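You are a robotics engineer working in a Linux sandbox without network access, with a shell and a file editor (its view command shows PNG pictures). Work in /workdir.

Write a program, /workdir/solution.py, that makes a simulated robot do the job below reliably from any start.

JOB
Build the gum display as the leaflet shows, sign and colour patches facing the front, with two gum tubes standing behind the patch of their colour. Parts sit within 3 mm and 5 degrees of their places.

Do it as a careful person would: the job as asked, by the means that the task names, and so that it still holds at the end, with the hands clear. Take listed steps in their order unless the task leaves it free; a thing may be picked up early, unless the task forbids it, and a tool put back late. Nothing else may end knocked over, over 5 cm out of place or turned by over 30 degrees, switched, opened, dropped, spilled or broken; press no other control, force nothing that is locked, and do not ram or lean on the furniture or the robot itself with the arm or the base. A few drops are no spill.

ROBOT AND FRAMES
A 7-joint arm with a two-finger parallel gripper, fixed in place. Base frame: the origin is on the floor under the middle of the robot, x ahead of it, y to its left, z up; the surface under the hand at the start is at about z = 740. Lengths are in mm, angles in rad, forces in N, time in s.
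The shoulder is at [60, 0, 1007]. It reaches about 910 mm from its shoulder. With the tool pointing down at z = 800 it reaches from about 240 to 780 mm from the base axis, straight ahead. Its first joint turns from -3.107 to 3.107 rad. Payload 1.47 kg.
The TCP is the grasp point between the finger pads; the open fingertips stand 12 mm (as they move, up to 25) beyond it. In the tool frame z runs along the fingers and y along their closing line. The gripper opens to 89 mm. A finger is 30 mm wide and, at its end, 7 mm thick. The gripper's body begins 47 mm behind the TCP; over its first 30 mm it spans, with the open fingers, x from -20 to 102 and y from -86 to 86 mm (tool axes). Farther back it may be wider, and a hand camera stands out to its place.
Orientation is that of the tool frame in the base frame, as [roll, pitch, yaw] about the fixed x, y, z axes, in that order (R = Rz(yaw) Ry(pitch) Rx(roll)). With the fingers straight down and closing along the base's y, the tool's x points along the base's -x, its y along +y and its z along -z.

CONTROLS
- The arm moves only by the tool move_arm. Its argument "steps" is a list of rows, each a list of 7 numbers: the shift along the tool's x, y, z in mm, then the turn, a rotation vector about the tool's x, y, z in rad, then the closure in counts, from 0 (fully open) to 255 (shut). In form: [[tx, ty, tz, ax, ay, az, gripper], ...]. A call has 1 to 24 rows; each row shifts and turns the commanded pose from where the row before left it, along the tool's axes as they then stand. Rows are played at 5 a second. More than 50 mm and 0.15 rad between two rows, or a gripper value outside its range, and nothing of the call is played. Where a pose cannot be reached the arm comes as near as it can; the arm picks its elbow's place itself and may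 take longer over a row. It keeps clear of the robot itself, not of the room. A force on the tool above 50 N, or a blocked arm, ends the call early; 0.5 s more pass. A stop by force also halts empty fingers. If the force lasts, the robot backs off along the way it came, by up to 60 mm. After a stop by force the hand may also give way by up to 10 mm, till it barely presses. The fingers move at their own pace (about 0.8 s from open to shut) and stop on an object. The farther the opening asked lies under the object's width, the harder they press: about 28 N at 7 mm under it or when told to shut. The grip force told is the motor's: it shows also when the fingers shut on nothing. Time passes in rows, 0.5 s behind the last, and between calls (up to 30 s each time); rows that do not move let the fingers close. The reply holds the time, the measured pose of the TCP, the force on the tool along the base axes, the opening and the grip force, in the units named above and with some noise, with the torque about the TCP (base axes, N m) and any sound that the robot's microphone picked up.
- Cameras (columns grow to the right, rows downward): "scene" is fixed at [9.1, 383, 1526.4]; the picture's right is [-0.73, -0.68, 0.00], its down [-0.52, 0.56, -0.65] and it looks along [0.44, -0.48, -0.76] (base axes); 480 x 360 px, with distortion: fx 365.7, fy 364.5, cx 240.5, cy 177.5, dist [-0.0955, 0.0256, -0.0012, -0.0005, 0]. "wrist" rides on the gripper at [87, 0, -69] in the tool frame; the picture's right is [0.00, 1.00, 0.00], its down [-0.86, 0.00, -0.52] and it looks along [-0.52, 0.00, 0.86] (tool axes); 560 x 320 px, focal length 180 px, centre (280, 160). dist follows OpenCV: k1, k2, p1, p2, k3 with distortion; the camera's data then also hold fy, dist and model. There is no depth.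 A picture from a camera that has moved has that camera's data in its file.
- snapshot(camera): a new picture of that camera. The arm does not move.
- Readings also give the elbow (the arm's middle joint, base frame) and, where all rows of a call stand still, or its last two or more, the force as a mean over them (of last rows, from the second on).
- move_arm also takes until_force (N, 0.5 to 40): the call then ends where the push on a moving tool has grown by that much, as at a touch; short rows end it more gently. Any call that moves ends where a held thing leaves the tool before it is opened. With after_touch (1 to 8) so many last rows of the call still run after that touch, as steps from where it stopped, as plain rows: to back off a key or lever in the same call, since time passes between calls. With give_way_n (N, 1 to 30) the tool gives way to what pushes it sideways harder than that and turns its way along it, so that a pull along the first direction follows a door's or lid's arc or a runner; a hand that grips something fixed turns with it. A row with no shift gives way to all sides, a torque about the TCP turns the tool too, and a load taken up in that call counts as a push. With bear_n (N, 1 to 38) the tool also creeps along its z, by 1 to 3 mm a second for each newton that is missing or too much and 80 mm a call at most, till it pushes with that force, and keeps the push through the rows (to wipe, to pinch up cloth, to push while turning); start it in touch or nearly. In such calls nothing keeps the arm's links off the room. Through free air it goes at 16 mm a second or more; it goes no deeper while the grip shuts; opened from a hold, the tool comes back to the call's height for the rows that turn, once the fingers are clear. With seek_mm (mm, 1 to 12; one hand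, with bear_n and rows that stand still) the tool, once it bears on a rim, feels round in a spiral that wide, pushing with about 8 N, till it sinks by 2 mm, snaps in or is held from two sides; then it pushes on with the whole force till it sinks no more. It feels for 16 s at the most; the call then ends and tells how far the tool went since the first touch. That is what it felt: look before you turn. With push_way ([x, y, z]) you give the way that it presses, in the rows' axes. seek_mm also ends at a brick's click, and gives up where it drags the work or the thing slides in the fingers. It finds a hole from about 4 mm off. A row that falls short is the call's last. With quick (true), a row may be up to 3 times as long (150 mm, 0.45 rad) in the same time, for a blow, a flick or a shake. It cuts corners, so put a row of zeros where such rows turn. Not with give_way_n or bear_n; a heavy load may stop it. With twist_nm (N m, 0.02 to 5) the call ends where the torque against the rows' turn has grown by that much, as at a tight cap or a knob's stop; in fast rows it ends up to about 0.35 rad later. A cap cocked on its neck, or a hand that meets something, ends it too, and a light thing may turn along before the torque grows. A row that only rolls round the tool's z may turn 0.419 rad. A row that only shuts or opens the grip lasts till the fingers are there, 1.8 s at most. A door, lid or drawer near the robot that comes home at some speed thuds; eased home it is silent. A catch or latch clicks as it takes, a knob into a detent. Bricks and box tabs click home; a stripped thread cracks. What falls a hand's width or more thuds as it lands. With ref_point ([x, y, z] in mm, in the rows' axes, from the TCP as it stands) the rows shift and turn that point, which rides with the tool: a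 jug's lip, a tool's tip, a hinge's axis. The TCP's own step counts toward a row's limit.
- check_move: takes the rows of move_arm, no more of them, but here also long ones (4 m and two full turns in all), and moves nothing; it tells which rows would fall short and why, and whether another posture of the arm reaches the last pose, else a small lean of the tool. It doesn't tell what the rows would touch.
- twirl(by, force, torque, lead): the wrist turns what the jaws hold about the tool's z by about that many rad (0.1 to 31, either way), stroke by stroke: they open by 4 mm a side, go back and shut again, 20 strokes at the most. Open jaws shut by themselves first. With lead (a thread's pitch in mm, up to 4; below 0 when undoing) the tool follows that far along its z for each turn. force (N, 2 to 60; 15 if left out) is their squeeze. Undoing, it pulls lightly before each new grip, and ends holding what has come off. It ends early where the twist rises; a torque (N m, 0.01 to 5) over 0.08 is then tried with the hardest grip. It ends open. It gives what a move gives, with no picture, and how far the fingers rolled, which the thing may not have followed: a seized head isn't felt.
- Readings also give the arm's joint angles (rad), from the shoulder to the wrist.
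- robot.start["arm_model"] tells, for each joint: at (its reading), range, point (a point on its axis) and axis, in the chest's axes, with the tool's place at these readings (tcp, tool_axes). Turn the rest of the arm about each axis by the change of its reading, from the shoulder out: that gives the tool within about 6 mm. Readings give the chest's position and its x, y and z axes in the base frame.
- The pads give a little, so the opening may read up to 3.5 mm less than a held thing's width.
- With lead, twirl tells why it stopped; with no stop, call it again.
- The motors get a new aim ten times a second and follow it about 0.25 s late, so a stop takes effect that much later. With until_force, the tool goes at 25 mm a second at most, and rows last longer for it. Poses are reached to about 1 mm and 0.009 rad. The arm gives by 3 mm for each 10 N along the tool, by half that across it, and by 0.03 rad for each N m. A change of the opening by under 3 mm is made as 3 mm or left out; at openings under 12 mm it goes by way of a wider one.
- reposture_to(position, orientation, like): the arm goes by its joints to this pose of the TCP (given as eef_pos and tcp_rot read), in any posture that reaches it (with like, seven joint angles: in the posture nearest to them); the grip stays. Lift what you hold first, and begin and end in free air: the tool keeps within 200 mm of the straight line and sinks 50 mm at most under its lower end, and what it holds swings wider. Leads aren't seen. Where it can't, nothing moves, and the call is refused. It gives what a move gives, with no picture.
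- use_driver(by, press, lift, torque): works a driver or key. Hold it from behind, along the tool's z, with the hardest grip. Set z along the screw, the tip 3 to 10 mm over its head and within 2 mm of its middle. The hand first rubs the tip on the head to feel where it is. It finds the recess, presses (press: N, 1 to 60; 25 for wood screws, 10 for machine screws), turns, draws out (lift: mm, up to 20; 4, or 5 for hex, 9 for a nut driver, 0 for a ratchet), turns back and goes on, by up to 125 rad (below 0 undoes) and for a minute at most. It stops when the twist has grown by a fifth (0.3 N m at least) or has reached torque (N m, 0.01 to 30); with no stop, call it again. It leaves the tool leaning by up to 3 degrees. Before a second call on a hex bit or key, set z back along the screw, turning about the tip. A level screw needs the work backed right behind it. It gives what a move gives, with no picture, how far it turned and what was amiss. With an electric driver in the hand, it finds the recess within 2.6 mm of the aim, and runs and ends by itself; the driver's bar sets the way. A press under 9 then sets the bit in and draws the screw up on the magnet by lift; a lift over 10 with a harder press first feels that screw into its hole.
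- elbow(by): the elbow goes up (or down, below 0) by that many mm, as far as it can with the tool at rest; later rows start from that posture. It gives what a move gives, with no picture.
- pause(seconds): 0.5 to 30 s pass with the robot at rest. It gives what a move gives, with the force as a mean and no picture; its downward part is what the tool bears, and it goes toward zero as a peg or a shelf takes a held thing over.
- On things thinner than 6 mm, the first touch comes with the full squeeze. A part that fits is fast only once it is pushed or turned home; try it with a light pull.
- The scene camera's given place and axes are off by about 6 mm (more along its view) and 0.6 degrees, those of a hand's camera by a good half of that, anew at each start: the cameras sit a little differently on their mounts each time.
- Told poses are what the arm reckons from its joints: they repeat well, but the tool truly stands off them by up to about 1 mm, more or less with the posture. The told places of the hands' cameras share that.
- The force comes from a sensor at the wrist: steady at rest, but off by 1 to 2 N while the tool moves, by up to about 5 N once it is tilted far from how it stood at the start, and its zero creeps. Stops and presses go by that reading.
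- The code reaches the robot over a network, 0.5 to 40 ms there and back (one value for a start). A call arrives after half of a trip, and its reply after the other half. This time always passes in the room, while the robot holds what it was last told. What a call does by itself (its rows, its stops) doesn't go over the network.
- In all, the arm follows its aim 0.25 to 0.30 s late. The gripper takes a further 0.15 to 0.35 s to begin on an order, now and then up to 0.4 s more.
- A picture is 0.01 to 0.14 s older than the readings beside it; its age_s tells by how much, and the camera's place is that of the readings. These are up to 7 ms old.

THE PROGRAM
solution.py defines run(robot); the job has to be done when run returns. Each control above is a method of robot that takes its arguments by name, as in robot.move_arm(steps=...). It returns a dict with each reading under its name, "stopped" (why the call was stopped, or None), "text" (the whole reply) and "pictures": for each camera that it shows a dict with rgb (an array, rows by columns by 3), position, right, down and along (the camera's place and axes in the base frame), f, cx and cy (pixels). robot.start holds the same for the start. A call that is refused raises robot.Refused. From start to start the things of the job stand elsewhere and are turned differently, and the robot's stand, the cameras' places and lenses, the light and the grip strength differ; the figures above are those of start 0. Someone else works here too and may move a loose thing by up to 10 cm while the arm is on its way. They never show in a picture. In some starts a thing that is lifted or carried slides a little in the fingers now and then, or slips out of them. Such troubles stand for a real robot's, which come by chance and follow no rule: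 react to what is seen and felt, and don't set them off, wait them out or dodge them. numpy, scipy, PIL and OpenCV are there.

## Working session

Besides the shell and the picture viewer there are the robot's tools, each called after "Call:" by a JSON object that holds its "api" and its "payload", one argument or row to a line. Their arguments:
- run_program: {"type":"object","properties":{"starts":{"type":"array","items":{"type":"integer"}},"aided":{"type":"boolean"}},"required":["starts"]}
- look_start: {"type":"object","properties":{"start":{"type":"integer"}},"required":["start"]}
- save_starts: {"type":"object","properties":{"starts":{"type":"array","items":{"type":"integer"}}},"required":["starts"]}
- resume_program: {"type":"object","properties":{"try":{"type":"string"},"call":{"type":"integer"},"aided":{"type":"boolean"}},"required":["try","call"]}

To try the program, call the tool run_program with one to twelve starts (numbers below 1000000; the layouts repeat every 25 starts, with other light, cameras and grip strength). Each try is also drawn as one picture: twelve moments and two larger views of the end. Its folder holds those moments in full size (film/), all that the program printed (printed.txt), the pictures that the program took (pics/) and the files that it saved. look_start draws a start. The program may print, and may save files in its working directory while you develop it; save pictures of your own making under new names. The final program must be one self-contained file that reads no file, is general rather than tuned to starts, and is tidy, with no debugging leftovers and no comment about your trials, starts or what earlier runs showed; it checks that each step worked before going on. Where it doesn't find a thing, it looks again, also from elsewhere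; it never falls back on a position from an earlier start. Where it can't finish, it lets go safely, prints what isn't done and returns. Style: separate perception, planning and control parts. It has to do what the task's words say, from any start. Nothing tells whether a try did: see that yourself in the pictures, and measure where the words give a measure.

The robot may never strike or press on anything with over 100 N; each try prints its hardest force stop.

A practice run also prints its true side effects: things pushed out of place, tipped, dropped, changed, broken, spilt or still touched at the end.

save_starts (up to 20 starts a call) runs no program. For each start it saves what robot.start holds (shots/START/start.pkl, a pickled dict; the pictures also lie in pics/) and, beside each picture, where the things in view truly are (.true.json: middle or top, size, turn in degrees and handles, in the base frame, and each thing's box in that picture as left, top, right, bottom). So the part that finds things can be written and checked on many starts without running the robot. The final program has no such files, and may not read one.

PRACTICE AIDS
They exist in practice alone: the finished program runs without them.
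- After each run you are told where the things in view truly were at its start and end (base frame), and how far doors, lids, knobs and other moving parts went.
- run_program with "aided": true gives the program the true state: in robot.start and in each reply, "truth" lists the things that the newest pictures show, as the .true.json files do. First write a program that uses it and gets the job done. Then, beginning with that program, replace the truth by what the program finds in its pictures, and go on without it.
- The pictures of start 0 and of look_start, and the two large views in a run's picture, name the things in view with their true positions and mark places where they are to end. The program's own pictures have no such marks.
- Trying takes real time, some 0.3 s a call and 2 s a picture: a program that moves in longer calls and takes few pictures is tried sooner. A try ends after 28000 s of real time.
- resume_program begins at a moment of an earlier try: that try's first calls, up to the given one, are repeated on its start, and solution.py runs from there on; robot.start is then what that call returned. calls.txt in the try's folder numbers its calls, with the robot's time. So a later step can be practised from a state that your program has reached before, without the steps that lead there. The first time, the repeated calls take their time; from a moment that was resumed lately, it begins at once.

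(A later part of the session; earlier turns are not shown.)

```bash
cd /workdir && cat src/e_arm.py src/f_bench.py
```

```text
# ======================================================================================
# Control
# ======================================================================================

SHUT = 255
MOST_ROWS = 24
OPENINGS, CLOSURES = (0, 11.9, 22.7, 36.7, 54, 72.1, FULL_OPENING), (SHUT, 220, 190, 150, 100, 50, 0)
PARKING_LEVEL = 1080.0
PLAIN_POSTURE = (-0.3, 0.0, 2.0, 0.0, 1.4, 0.0)  # of all joints but the first


def closure_for(opening):
    return float(np.interp(opening, OPENINGS, CLOSURES))


def opening_for(closure):
    return float(np.interp(closure, CLOSURES[::-1], OPENINGS[::-1]))


def nearest_on(path, tool):
    """The pose on the path that the tool has got to; the tool's own if it has left the path."""
    poses = [nudged(before, share * offset(before, after))
             for before, after in zip(path, path[1:]) for share in np.linspace(0, 1, 11)]
    misses = [separation(tool, other) for other in poses]
    return poses[np.argmin(misses)] if min(misses) < 2.5 else tool


class Arm:
    """Moves the tool along paths of poses and keeps track of what it was told."""

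    def __init__(self, robot):
        self.robot = robot
        self.reading = robot.start
        self.aim = self.tool
        self.closure = closure_for(self.opening)
        self.grip_width = 0.0  # of what the fingers hold

    @property
    def tool(self):
        return pose(self.reading["eef_pos"], Rotation.from_euler("xyz", self.reading["tcp_rot"]).as_matrix())

    @property
    def opening(self):
        return self.reading["gripper_width"]

    def order(self, control, **arguments):
        try:
            return control(**arguments)
        except self.robot.Refused as refusal:
            raise Setback(f"the robot refused an order: {refusal}") from refusal

    def rows(self, path):
        """Rows for the path, rounded as the robot takes them, and the poses that they lead through."""
        rows, poses = [], [self.aim]
        for target in path:
            twist = offset(poses[-1], target)
            twist = np.r_[twist[:3].round(1), twist[3:].round(3)]
            rows.append([*map(float, twist), self.closure])
            poses.append(nudged(poses[-1], twist))
        return rows, poses

    def play(self, path, **options):
        """Follows the path; False if it was stopped on the way."""
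        for first in range(0, len(path), MOST_ROWS):
            rows, poses = self.rows(path[first:first + MOST_ROWS])
            self.reading = self.order(self.robot.move_arm, steps=rows, **options)
            stopped = self.reading["stopped"]
            log_reading(self)  #DEV
            stopped = stopped or separation(self.tool, poses[-1]) > 20
            self.aim = nearest_on(poses, self.tool) if stopped else poses[-1]
            if self.opening < 0.5 * self.grip_width:
                self.grip_width = 0.0
                raise Setback("it slipped out of the fingers")
            if stopped:
                return False
        return True

    def reaches(self, *poses):
        """Whether the tool can go to these poses, one after another, with some reach to spare."""
        path, poses = [], tuple(shifted(target, 4 * unit(target[:3, 3] * (1, 1, 0))) for target in poses)
        for before, after in zip((self.aim,) + poses, poses):
            path += between(before, after, np.linspace(0, 1, 1 + min(3, MOST_ROWS // len(poses)))[1:])
        with suppress(Setback):
            return "every row is in reach" in self.order(self.robot.check_move, steps=self.rows(path)[0])["text"]
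        return False

    def unwind(self):
        """Goes high over the bench and takes a plain posture there, with all joints far from their ends."""
        angle, rise = azimuth(self.aim), Z * max(PARKING_LEVEL - self.aim[2, 3], 0)
        share = next((share for share in (1, 0.6, 0.3) if self.reaches(shifted(self.aim, share * rise))), 0)
        inward = turn(Z * angle) @ X * -120 * (share < 1)  # a stretched arm has to draw in on its way up
        self.move(shifted(self.aim, share * rise), shifted(self.aim, rise + inward))
        rotation = Rotation.from_matrix(tool_turn(angle + np.pi)).as_euler("xyz")
        position = turn(Z * angle) @ (420, 0, PARKING_LEVEL)
        with suppress(Setback):
            self.reading = self.order(self.robot.reposture_to, position=position.tolist(), orientation=rotation.tolist(),
                                      like=[float(angle), *PLAIN_POSTURE])
        note("unwound", self.reading["joint angles"], self.reading["stopped"])  #DEV
        self.aim = self.tool

    def path(self, poses, stride):
        return [stop for before, after in zip((self.aim,) + poses, poses) for stop in way(before, after, stride)]

    def move(self, *poses, stride=42.0):
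        """Goes through free air by way of the poses and comes to rest at the last."""
        if not self.play(self.path(poses, stride) + [poses[-1]] * 2):
            nearly = [index for index, via in enumerate(poses[:-1]) if separation(self.tool, via) < 20]
            if nearly and not self.reading["stopped"]:  # a pose on the way lay just out of reach
                return self.move(*poses[nearly[-1] + 1:], stride=stride)
            setback = Bump("the arm met something") if self.reading["stopped"] else OutOfReach("the arm fell short")
            self.rest(4)
            raise setback
        error = offset(self.tool, poses[-1])
        if np.linalg.norm(error[:3]) > 1.3 or np.abs(error[3:]).max() > 0.009:
            note("move error", error * [1, 1, 1, 1e3, 1e3, 1e3])  #DEV
            self.aim = self.tool
            self.play(self.path(poses[-1:], stride) + [poses[-1]] * 2)

    def feel(self, *poses, stride=2.0, force=4.0):
        """Goes slowly by way of the poses till the tool touches something; False if it did."""
        return self.play(self.path(poses, stride), until_force=force)

    def shift(self, shift, stride=2.0, force=4.0):
        """Feels its way straight along the shift."""
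        return self.feel(shifted(self.aim, shift), stride=stride, force=force)

    def snug_up(self, direction, most):
        """Creeps along the direction, a mm at a time, till something pushes back; False if nothing does."""
        self.rest()
        unloaded = np.array(self.reading["force"])
        for _ in range(most):
            self.play([shifted(self.aim, direction)] * 2)
            note("   snug", self.tool[:3, 3] @ direction, (unloaded - self.reading["force"]) @ direction, self.reading["force"])  #DEV
            if (unloaded - self.reading["force"]) @ direction > 2:
                return True
        return False

    def seek(self):
        """Pushes down on what the tool rests on and feels round for a way in."""
        self.play([self.aim] * 2, bear_n=8, seek_mm=4, push_way=[*map(float, -self.aim[2, :3])])
        self.aim = self.tool

    def bear(self, path, direction, force):
        """Follows the path while the tool keeps pushing along the direction."""
        self.play(path, bear_n=force, push_way=[*map(float, direction @ self.aim[:3, :3])])
        self.aim = self.tool

    def rest(self, rows=2):
        self.play([self.aim] * rows)

    def open_to(self, opening):
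        self.closure, self.grip_width = closure_for(opening), 0.0
        self.rest(3)
        note("   opened", opening, self.opening, np.array(self.reading["joint angles"]))  #DEV

    def grip(self, width):
        """Shuts the fingers; False if they did not stop on something of that width."""
        self.closure = SHUT
        self.rest(3)
        note("   closed", self.opening, self.reading["finger_force"], self.reading["force"])  #DEV
        if abs(self.opening - width) > 0.15 * width + 1:
            return False
        self.grip_width = width
        return True

    def line_up(self, goal, points):
        """Brings points that ride with the tool as near to their level place as the motors' steps allow."""
        best, least = None, np.inf
        for _ in range(4):
            tool = self.tool
            misses = (carry(goal, points) - carry(tool, points))[:, :2]
            worst = np.linalg.norm(misses, axis=1).max()
            if worst < least:
                best, least = self.aim, worst
            if least < 0.5:
                return
            spin = turn(Z * 0.7 * wrapped(tool_yaw(goal) - tool_yaw(tool)))
            self.play([pose(self.aim[:3, 3] + [*0.7 * misses.mean(axis=0), 0], spin @ self.aim[:3, :3])] * 3)
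        note("   line up", least)  #DEV
        self.play([best] * 3)


# ======================================================================================
# The job: keeping track of the bench
# ======================================================================================

MAT_LEVEL = 747.0
ROUND = (((-2, 0.1), (-1.2, 0.25), (-2.2, -0.3)), ((0, 0.5), (0, 0.65)),  # four stances, with some to fall back on
         ((0, 0.0), (0, 0.15), (0.8, 0.5)), ((2, 0.1), (1.2, 0.25), (2.2, -0.3)))
KIT = [step.name for step in building_steps() + stocking_steps(FLAVOURS)]


def kit_without(bodies):
    names = list(KIT)
    for body in bodies:
        names.remove(body.name)
    return names


class Bench:
    """What is known of the bench, and the looking by which it is kept up to date."""

    def __init__(self, robot, arm):
        self.robot, self.arm = robot, arm
        self.mount = inverse(arm.tool) @ told_place(robot.start["pictures"]["wrist"])
        self.grey = None
        self.display = None
        self.base = Body("base", BASE, pose(), -5)
        self.built = []    # the parts that are in place, in the display's frame
        self.loose, self.racks = [], []
        self.held = None   # the part in the fingers, in the tool's frame
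        self.stray = None  # a part that has left the fingers and not been seen since, where it is thought to be

    @property
    def mat(self):
        return self.display[2, 3] - BASE_HEIGHT

    def assembly(self):
        return [] if self.display is None else moved([self.base] + self.built, pose(), self.display)

    def things(self, but=None):
        return [body for body in self.assembly() + self.loose + [self.stray] if body and body is not but]

    def obstacles(self, but=None):
        return self.things(but) + self.racks

    def way_to(self, start, end, held, but=None):
        """The empty hand keeps well away from all. A part is carried low, so that it has not far to fall."""
        if not held:
            return route(start, end, [hand(pose(), FULL_OPENING)], self.things(but), MAT_LEVEL + 88, 80)
        load = [hand(pose(), min(np.ptp(held.corners[:, 1]), FULL_OPENING)), held]
        floor = self.mat + (0 if held.kind == "tube" else TUBE_HEIGHT)  # the tubes are only watched when it is their turn
        return route(start, end, load, self.obstacles(but), floor, 20)

    def travel(self, end):
        self.arm.move(*self.way_to(self.arm.aim, end, self.held))

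    # Taking pictures

    def snap(self):
        picture = self.robot.snapshot(camera="wrist")["pictures"]["wrist"]
        keep(self)  #DEV
        tool = self.arm.tool
        return View(picture, tool @ self.mount, hand(tool, self.arm.opening, wedged=False), self.grey)

    def look(self, target, distance, stances):
        """A view of the target from the first stance (yaw and lean) that the arm can take, or None."""
        for share, (yaw, lean) in product((1, 1.25), stances):
            camera = tool_turn(yaw, lean) @ self.mount[:3, :3]
            tool = pose(target - share * distance * camera[:, 2], camera) @ inverse(self.mount)
            opening = opening_for(self.arm.closure)
            if ((self.display is None or clear_of_bench(tool, opening, self.display))
                    and hand_room(tool, opening, self.obstacles()) > 12
                    and self.arm.reaches(*self.way_to(self.arm.aim, tool, self.held))):
                with suppress(OutOfReach):
                    self.travel(tool)
                    return self.snap()
                self.arm.unwind()
        return None

    def look_down(self, target, distance):
        yaw = bearing(target) if self.display is None else heading(self.display)
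        return self.look(target, distance, [(yaw + np.pi + spin, lean) for spin in (0, 1.2, -1.2) for lean in (0.4, 0.15)])

    def look_at_front(self, frame, point, distance):
        stances = [(heading(frame) + spin, lean) for lean in (0, -0.25) for spin in (0.7, -0.7, 0, 1.0, -1.0)]
        return self.look(carry(frame, point), distance, stances)

    def look_round(self, target):
        """Views of the target from several sides."""
        self.arm.closure = closure_for(FULL_OPENING)
        yaw = bearing(target) + np.pi
        views = [self.look(target, 270, [(yaw + spin, lean) for spin, lean in stances]) for stances in ROUND]
        return [view for view in views if view]

    # Finding the display

    def spot_base(self, target):
        """The rough pose of the base, but for a half turn, if it lies near the target."""
        view = self.look_down(target, 410)
        guesses = Chart([view], target, 300, cell=3).candidates(BASE, target[2], 3) if view else []
        fits = [locate([view], self.base.at(guess), [], 12, 4) for guess in guesses]
        note("base", [(round(float(f.support), 2), f.count) for f in fits])  #DEV
        return max(fits, key=lambda result: result.count, default=None)

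    def find_display(self):
        """Looks where the scene camera sees a likely base, then all over the bench."""
        level = MAT_LEVEL + BASE_HEIGHT
        picture = self.robot.snapshot(camera="scene")["pictures"]["scene"]
        chart = Chart([View(picture, told_place(picture))], 350 * X, 600, cell=5)
        targets = [guess[:3, 3] for guess in chart.candidates(BASE, level, 1)]
        targets += [turn(Z * angle) @ (520, 0, level) for angle in (0, 0.6, -0.6, 1.2, -1.2, 1.8, -1.8)]
        for target in targets:
            best = self.spot_base(target)
            if best and best.support > 0.6 and best.count > 80 and self.measure_display(best.pose):
                return
        raise Trouble("the display's base was not found")

    def measure_display(self, rough):
        """Looks at the base from all sides, which also tells how the camera sits on the hand."""
        sightings, views = [], []
        for yaw, lean in ((np.pi, 0.4), (np.pi / 2, 0.4), (np.pi / 2, 0), (np.pi, 0), (-np.pi / 2, 0), (-np.pi / 2, 0.4)):
            view = self.look(carry(rough, 10 * X), 275 - 70 * lean, [(heading(rough) + yaw, lean)])
            if not view:
                continue
            if not sightings:
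                turns = [locate([view], self.base.at(guess), [], 9, 4) for guess in (rough, rough @ BASE_TURNED)]
                note("turns", [(round(float(f.support), 2), f.count) for f in turns])  #DEV
                rough = max(turns, key=lambda result: result.count).pose
            near = locate([view], self.base.at(rough), [], 9, 4).pose
            seen = fit([view], [self.base.at(near)], [], near, np.repeat([10, 0.03], 3))
            if seen.support > 0.6:
                sightings.append((view.hand.pose, seen))
                views.append(view)
        if len(sightings) < 4:
            return False
        self.grey = mat_colour(views, rough)
        self.mount, self.display = calibrate(sightings, self.mount, rough)
        note("display", self.display[:3, 3], np.degrees(heading(self.display)), "grey", self.grey)  #DEV
        return True

    def track(self, view, point):
        """Sets the display's pose by this view, most exactly at the given point of it; False if it isn't seen."""
        bodies = self.assembly()
        scenery = self.things()[len(bodies):] + moved([self.held] * bool(self.held), pose(), view.hand.pose)
        shifts, yaws = np.linspace(-10, 10, 17), np.linspace(-0.04, 0.04, 9)
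        starts = self.display, search([view], bodies, scenery, self.display, {0: shifts, 1: shifts, 5: yaws}, 20)
        spread = (4, 4, 2, 0.005, 0.005, 0.015)
        result = max((fit([view], bodies, scenery, self.display, spread, start, (3, 2, 1.2)) for start in starts),
                     key=lambda result: result.count)
        seen, known = carry(result.pose, point), carry(self.display, point)
        seen += (seen - view.eye) * (known - seen)[2] / (seen - view.eye)[2]
        note("   display", (seen - known) @ self.display[:3, :3], wrapped(heading(result.pose) - heading(self.display)) * 1e3, result.support, result.count)  #DEV
        if result.support > 0.5:
            self.display = upright(seen, heading(result.pose)) @ pose(-point)
        return result.support > 0.5

    def find_display_again(self):
        """Looks for the display from above; False if it doesn't show."""
        former, best = self.display, self.spot_base(self.display[:3, 3])
        view = self.snap()
        for guess in [former] + ([best.pose, best.pose @ BASE_TURNED] if best else []):
            self.display = upright((*guess[:2, 3], former[2, 3]), heading(guess))
            if abs(wrapped(heading(guess) - heading(former))) < 1.5 and self.track(view, np.zeros(3)):
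                return True
        self.display = former
        return False

    # Finding the parts

    def add_loose(self, part):
        """Notes a part that was found; one that looks the same from behind is taken to face the front."""
        if part.stands and part.shape.period < 4 and part.pose[:3, 0] @ self.display[:3, 0] < 0:
            part.pose = part.pose @ HALF_TURN
        note("found", part.name, offset(self.display, part.pose) * [1, 1, 1, 57.3, 57.3, 57.3], part.centre)  #DEV
        self.loose.append(part)

    def survey(self, spots, distance):
        """Looks down at the spots and adds the standing parts that aren't known yet, the tallest first."""
        views = [view for spot in spots if (view := self.look_down(spot, distance))]
        middle = np.mean(spots, axis=0)
        chart = Chart(views, middle, np.abs(spots - middle).max() + 140)
        for name in sorted(kit_without(self.built + self.loose), key=lambda name: -SHAPES[name].size[2]):
            if views and (part := chart.find(name, self.mat, self.things())):
                self.add_loose(part)
                self.racks += [rack_under(part, self.mat)] * (part.sunk > 2)

    def survey_bench(self, stagger=0.0):
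        """Surveys the bench in lines across the display; a stagger puts them between the first ones."""
        columns = np.arange(-270 - 90 * stagger, 361 + 90 * stagger - 90, 180)
        lines = [[(x + 65 * stagger, y, 30) for y in columns[::(-1) ** row]] for row, x in enumerate((20, -110, -240))]
        self.survey(carry(self.display, np.vstack(lines)), 265 - 35 * stagger)

    def search_near(self, former, point):
        """Looks round the point for a part that may lie in any way, and adds it; False if it isn't there."""
        for _ in range(2):
            views = self.look_round(np.array([*point[:2], max(point[2], self.mat + 30)]))
            part = views and find_fallen(views, former, self.obstacles(self.stray), np.array([*point[:2], self.mat]))
            if not part:
                return False
            point, last_point = part.centre, point
            if np.linalg.norm((point - last_point)[:2]) < 70:
                break
        self.add_loose(replace(part, sunk=footing(part.name)[1] if part.stands else -1))
        return True

    def search_everywhere(self, former):
        """Searches the bench for a part that may lie in any way, nearest to its former place first."""
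        spots = carry(self.display, [(x, y, 0) for x in (20, -170) for y in (-400, -200, 0, 200, 400)])
        spots = sorted(spots, key=lambda spot: np.linalg.norm(spot - former.centre))
        return any(self.search_near(former, spot) for spot in spots)

    def find_stray(self):
        """Looks for a part that has got away, and first at the display, which may have been pushed with it."""
        if self.stray:
            self.find_display_again()
            if not self.search_near(self.stray, self.stray.centre):
                self.search_everywhere(self.stray)
        self.stray = None

    def find(self, name, point):
        """The loose part of that name at the point, else a fallen one, else the nearest; looks again if need be."""
        def rank(body):
            distance = np.linalg.norm(body.position - point)
            return distance > 15, body.stands, distance

        searches = (lambda: None, lambda: self.survey_bench(1), self.survey_bench,
                    lambda: self.search_everywhere(Body(name, SHAPES[name], pose(point))))
        for look_again in searches:
            look_again()
            if parts := [body for body in self.loose if body.name == name]:
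                return min(parts, key=rank)
        raise Missing(f"no {name} was found")

    def read_front(self, part, height, read):
        """Looks at the part's faces in turn till one can be read, and takes that one as its front."""
        for distance in (210, 210, 260, 260):
            view = self.look_at_front(part.pose, height * Z, distance)
            if view and (reading := read(view, part, self.things(part))):
                return reading
            part.pose = part.pose @ HALF_TURN
        return None

    # Checking

    def sight(self, view, body):
        """The fit of a body that should rest where it was last seen."""
        frame = upright(body.position, tool_yaw(view.hand.pose))
        span = np.linalg.norm((body.corners - body.position)[:, :2], axis=1).max()
        spread = (1.5, 1.5, 0.1, 0.002, 0.002, min(1.5 / span, 0.03) if body.shape.period or not body.stands else 1e-4)
        result = fit([view], [body], self.things(body), frame, spread, reaches=(4, 2.5, 1.5))
        note("   see", body.name, offset(frame, result.pose) * [1, 1, 1, 1e3, 1e3, 1e3], result.support, result.count, result.expected, SHARES)  #DEV
        return replace(result, pose=moved([body], frame, result.pose)[0].pose)

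    def confirm(self, part):
        """Checks that the part and its free-standing neighbours are where they were; finds them again if not."""
        view = self.snap()
        seen = self.sight(view, part)
        gone = [part] * (seen.support < (0.55 if part.stands else 0.4))
        for body in nearby(self.loose, part.position, 190):
            if body is not part and body.sunk < 2:
                result = self.sight(view, body)
                gone += [body] * (result.expected > 25 and result.support < 0.3)
        part.pose = seen.pose
        for body in gone:
            note("gone", body.name, body.position)  #DEV
            self.loose.remove(body)
            count = len(self.loose)
            if body.stands:
                self.survey(np.array([*body.position[:2], self.mat + 50]) + extruded(circle(75, 4), 2, 0), 250)
            if len(self.loose) == count:
                self.search_near(body, body.centre)
        return not gone

    def sight_held(self, view, held, slack):
        """A held part as this view shows it, in the tool's frame; it may be off along the pads by the slack."""
        tool = view.hand.pose
        body = held.at(tool @ held.pose)
        frame = upright(body.position, tool_yaw(tool))
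        length = np.abs((body.corners - body.position) @ frame[:3, 0]).max()
        result = fit([view], [body], self.things(), frame, (slack, 1, 0.1, 0.004, 0.06 / length, 0.006),
                     reaches=(4, 2.5, 1.5, 1.2))
        note("   held", offset(frame, result.pose) * [1, 1, 1, 1e3, 1e3, 1e3], result.support, result.count)  #DEV
        return moved([body], frame, inverse(tool) @ result.pose)[0]

    def sight_placed(self, step):
        """Whether the part that was let go shows at its goal, and how far beside it."""
        view = None
        if step.body.kind == "sign":
            view = self.look_at_front(self.display, step.mouth, 260)
        elif step.body.kind == "tube":
            view = self.look_down(carry(self.display, step.place + TUBE_HEIGHT * Z), 200)
        view = view or self.snap()
        self.track(view, step.mouth)
        self.stray = body = step.body.at(self.display @ step.goal)
        spread = (*[max(step.play, 0.5)] * 2, 0.5, 0.005, 0.005, 0.005 * bool(step.shape.period) + 1e-4)
        result = fit([view], [body], self.things(body), body.pose, spread, reaches=(4, 2.5, 1.5))
        note("   placed", offset(body.pose, result.pose) * [1, 1, 1, 1e3, 1e3, 1e3], result.support, result.count, SHARES)  #DEV
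        return result.support > 0.5, offset(body.pose, result.pose)[:2] * bool(step.play)
```

```bash
cd /workdir && ls runs/058_start320 runs/058_start320/pics | head -60; grep -n "" runs/058_start320/log.txt | sed -n '/step block \[24/,+90p' | cut -c1-220
```

```text
runs/058_start320:
calls.txt
film
film.png
kept.pkl
log.txt
pics
printed.txt
solution.py

runs/058_start320/pics:
000_scene.json
000_scene.png
000_wrist.json
000_wrist.png
004_scene.json
004_scene.png
009_wrist.json
009_wrist.png
012_wrist.json
012_wrist.png
016_wrist.json
016_wrist.png
019_wrist.json
019_wrist.png
023_wrist.json
023_wrist.png
026_wrist.json
026_wrist.png
030_wrist.json
030_wrist.png
033_wrist.json
033_wrist.png
037_wrist.json
037_wrist.png
040_wrist.json
040_wrist.png
043_wrist.json
043_wrist.png
047_wrist.json
047_wrist.png
050_wrist.json
050_wrist.png
053_wrist.json
053_wrist.png
057_wrist.json
057_wrist.png
060_wrist.json
060_wrist.png
063_wrist.json
063_wrist.png
067_wrist.json
067_wrist.png
070_wrist.json
070_wrist.png
075_wrist.json
075_wrist.png
080_wrist.json
080_wrist.png
086_wrist.json
166:===== step block [24.  0.  0.] call 135
167:grasp 137 [ 0.    0.   36.07] width 38.0 from [ 0.  0. -1.] to [ 0.  0. -1.] [0. 0. 1.] [12.9   2.28]
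168:   snap 139
169:   see step block [-0.68  0.33  0.03 -0.05 -0.83  3.57] 0.75 114 150 [0.75 0.75 0.76]
170:   stopped: 140 stopped in row 14: touch [303.4 492.6 800. ] [0.3, -0.4, 1.7] 44.8
171:   at grasp [ -0.26   0.01 -15.6    3.17  -2.24  -3.03]
172:   opened 45.0 44.8 [ 0.89  0.49  0.24  1.91 -0.16  0.76  2.  ]
173:SETBACK the fingers did not close on it
174:unwound [1.023, -0.291, 0.106, 2.014, 0.03, 1.421, 0.103] None
175:   snap 150
176:base [(0.58, 101), (0.54, 94), (0.52, 87)]
177:   snap 151
178:   display [-0.59  0.99  0.  ] -1.33 0.83 98
179:   snap 154
180:   snap 157
181:move error [ 0.31  1.42  0.86 -3.6  -3.    2.1 ]
182:   snap 161
183:   snap 164
184:    guess [346.46 500.46 761.65] [-0.02 -0.02  1.  ] 0.8
185:    guess [325.97 521.03 762.35] [-0.04 -0.02  1.  ] 0.74
186:    guess [328.94 519.37 762.54] [ 0.07  0.08 -0.99] 0.74
187:    guess [345.8  498.84 768.28] [ 0.69  0.73 -0.02] 0.71
188:    guess [332.88 510.94 767.76] [ 0.69  0.72 -0.04] 0.66
189:    guess [359.6  488.67 761.99] [ 0.01  0.03 -1.  ] 0.66
190:    guess [324.07 519.81 767.08] [-0.67 -0.74 -0.08] 0.65
191:    guess [351.23 501.98 769.94] [0.64 0.69 0.33] 0.63
192:    guess [300.5  545.95 762.62] [ 0.03  0.04 -1.  ] 0.61
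193:    guess [326.71 524.02 769.11] [0.63 0.67 0.39] 0.6
194:    guess [356.99 487.18 767.87] [0.68 0.73 0.01] 0.6
195:    guess [337.09 514.04 770.41] [0.65 0.68 0.34] 0.59
196:    fallen [298.36 491.27 763.67] [0.05 0.06 1.  ] 0.27 124 443
197:    fallen [297.47 490.49 786.05] [0.6  0.63 0.48] 0.29 152 530
198:    fallen [345.52 500.98 762.67] [-0.02 -0.02  1.  ] 0.41 240 444
199:    fallen [354.76 492.18 763.24] [-0.04 -0.    1.  ] 0.38 179 369
200:    fallen [325.15 520.49 762.68] [-0.01 -0.01  1.  ] 0.8 381 465
201:    fallen [325.16 520.48 762.67] [-0.01 -0.01  1.  ] 0.8 381 466
202:    fallen [325.16 520.49 762.65] [-0.02 -0.01  1.  ] 0.8 383 463
203:    fallen [325.17 520.48 762.67] [-0.01 -0.01  1.  ] 0.79 380 466
204:    fallen [348.13 497.12 765.38] [ 0.7   0.7  -0.13] 0.42 152 360
205:    fallen [350.29 497.19 762.18] [ 0.71  0.63 -0.32] 0.31 131 333
206:    fallen [337.32 507.39 765.77] [ 0.69  0.72 -0.1 ] 0.24 133 354
207:    fallen [326.54 520.62 761.02] [ 0.62  0.7  -0.35] 0.49 164 329
208:    fallen [357.32 490.01 762.34] [-0.02 -0.03  1.  ] 0.46 207 405
209:    fallen [357.33 490.02 762.33] [-0.02 -0.03  1.  ] 0.45 210 416
210:    fallen [325.86 517.94 764.96] [-0.69 -0.72  0.08] 0.35 153 402
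211:    fallen [312.5  525.97 752.49] [-0.68 -0.71 -0.17] 0.12 40 312
212:    fallen [351.6  500.64 767.04] [0.67 0.67 0.32] 0.23 58 237
213:    fallen [354.93 493.26 761.49] [ 0.66  0.64 -0.38] 0.43 147 330
214:    fallen [298.43 545.76 762.47] [-0.02 -0.02  1.  ] 0.37 253 484
215:    fallen [298.4  545.76 762.5 ] [-0.01 -0.02  1.  ] 0.38 256 485
216:    fallen [328.01 522.92 761.52] [0.61 0.67 0.43] 0.2 67 327
217:    fallen [326.64 522.1  757.23] [ 0.63  0.73 -0.28] 0.34 109 322
218:    fallen [357.17 490.08 762.86] [ 0.65  0.7  -0.29] 0.37 143 344
219:    fallen [357.14 490.22 762.85] [ 0.65  0.69 -0.32] 0.37 168 374
220:    fallen [341.71 510.81 772.08] [0.64 0.68 0.36] 0.2 62 305
221:    fallen [326.59 520.64 760.94] [ 0.62  0.7  -0.34] 0.49 161 328
222:    fallen [325.16 520.48 762.7 ] [-0.01 -0.01  1.  ] 0.8 382 467
223:    fallen [325.17 520.48 762.69] [-0.01 -0.01  1.  ] 0.81 384 466
224:    fallen [323.08 519.22 769.07] [ 0.05 -0.08  1.  ] 0.43 227 457
225:    fallen [325.16 520.48 762.7 ] [-0.01 -0.01  1.  ] 0.8 382 467
226:    fallen [320.53 518.12 779.22] [-0.06 -0.05  1.  ] 0.3 146 416
227:    fallen [325.16 520.48 762.71] [-0.01 -0.01  1.  ] 0.81 383 467
228:    fallen [318.28 504.31 814.34] [-0.08 -0.04  1.  ] 0.31 167 516
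229:    fallen [315.25 509.2  816.04] [0.   0.23 0.97] 0.28 165 600
230:    best (0.81, 383)
231:    rise 0.02
232:    tilt 0.92 383 371 0.81 0.66
233:found step block [  3.65 232.85 -21.99  -0.    -0.     1.59] [325.04 520.5  762.73]
234:unwound [1.075, -0.286, 0.112, 2.009, 0.031, 1.417, 0.108] None
235:grasp 169 [ 0.   77.54 49.6 ] width 38.0 from [ 0.19 -0.18 -0.97] to [ 0.18 -0.18 -0.97] [0. 0. 1.] 
236:move error [ 1.29 -0.45  0.2  -4.43  1.81  3.15]
237:   snap 172
238:   see step block [-0.53  0.    0.   -0.03  0.06 -1.31] 0.93 131 139 [0.95 0.92 0.94]
239:   at grasp [-0.33 -0.26 -0.26 -5.47  2.14 -0.55]
240:   closed 38.1 23.2 [0.6, 0.8, 0.1]
241:   snap 176
242:   held [ 0.03  0.19 -0.03 -0.43  0.02  0.5 ] 0.8 132
243:move error [0.11 1.3  5.09 2.78 1.91 1.36]
244:   stopped: 180 stopped in row 2: touch [220.  580.4 838. ] [0.4, 0.3, 0.2] 38.1
245:   snap 182
246:   slide -1.0 0.48 0.1
247:   held [ 0.12 -0.32  0.02  0.07  0.    5.22] 0.57 84
248:   stopped: 183 stopped in row 3: touch [220.2 581.3 837.7] [0.5, 0.5, -0.5] 38.1
249:   stopped: 184 stopped in row 3: touch [220.2 581.7 837.7] [0.4, 0.1, 0.0] 38.1
250:   gap 39.1 [0.4, 0.1, 0.0] [  7.94  -2.13 -38.35  -1.48   0.12  -6.42]
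251:   snap 185
252:   slide -1.0 0.45 0.07
253:   opened 48.0 48.3 [ 1.29  0.7   0.13  1.4  -0.32  1.22  2.32]
254:SETBACK it had to be moved before it could be taken the right way
255:unwound [1.222, -0.26, 0.112, 1.986, 0.026, 1.414, 0.113] None
256:   snap 194
```

```bash
cd /workdir && ls runs/058_start320/pics | sed -n 60,140p | grep png | tr '\n' ' '; python - <<'E'
from PIL import Image
ims=[Image.open(f'runs/058_start320/pics/{n}_wrist.png').resize((840,480),Image.LANCZOS) for n in ('139','150','182','194')]
W=Image.new('RGB',(1680,960))
for i,im in enumerate(ims): W.paste(im,((i%2)*840,(i//2)*480))
W.save('tmp/a.png')
E
```

```text
156_wrist.png 160_wrist.png 173_wrist.png 174_wrist.png 177_wrist.png 181_wrist.png 185_wrist.png 188_wrist.png 198_wrist.png 202_wrist.png 209_wrist.png 212_wrist.png 222_wrist.png 223_wrist.png 226_wrist.png 229_wrist.png 233_wrist.png 236_wrist.png 244_wrist.png 249_wrist.png 255_wrist.png 258_wrist.png 268_wrist.png 269_wrist.png 273_wrist.png 276_wrist.png 280_wrist.png 283_wrist.png 291_wrist.png 295_wrist.png 302_wrist.png 305_wrist.png 317_wrist.png 318_wrist.png 321_wrist.png 324_wrist.png 327_wrist.png 330_wrist.png 338_wrist.png 342_wrist.png 349_wrist.png Traceback (most recent call last):
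  File "<stdin>", line 2, in <module>
    fp = builtins.open(filename, "rb")
FileNotFoundError: [Errno 2] No such file or directory: 'runs/058_start320/pics/139_wrist.png'
```

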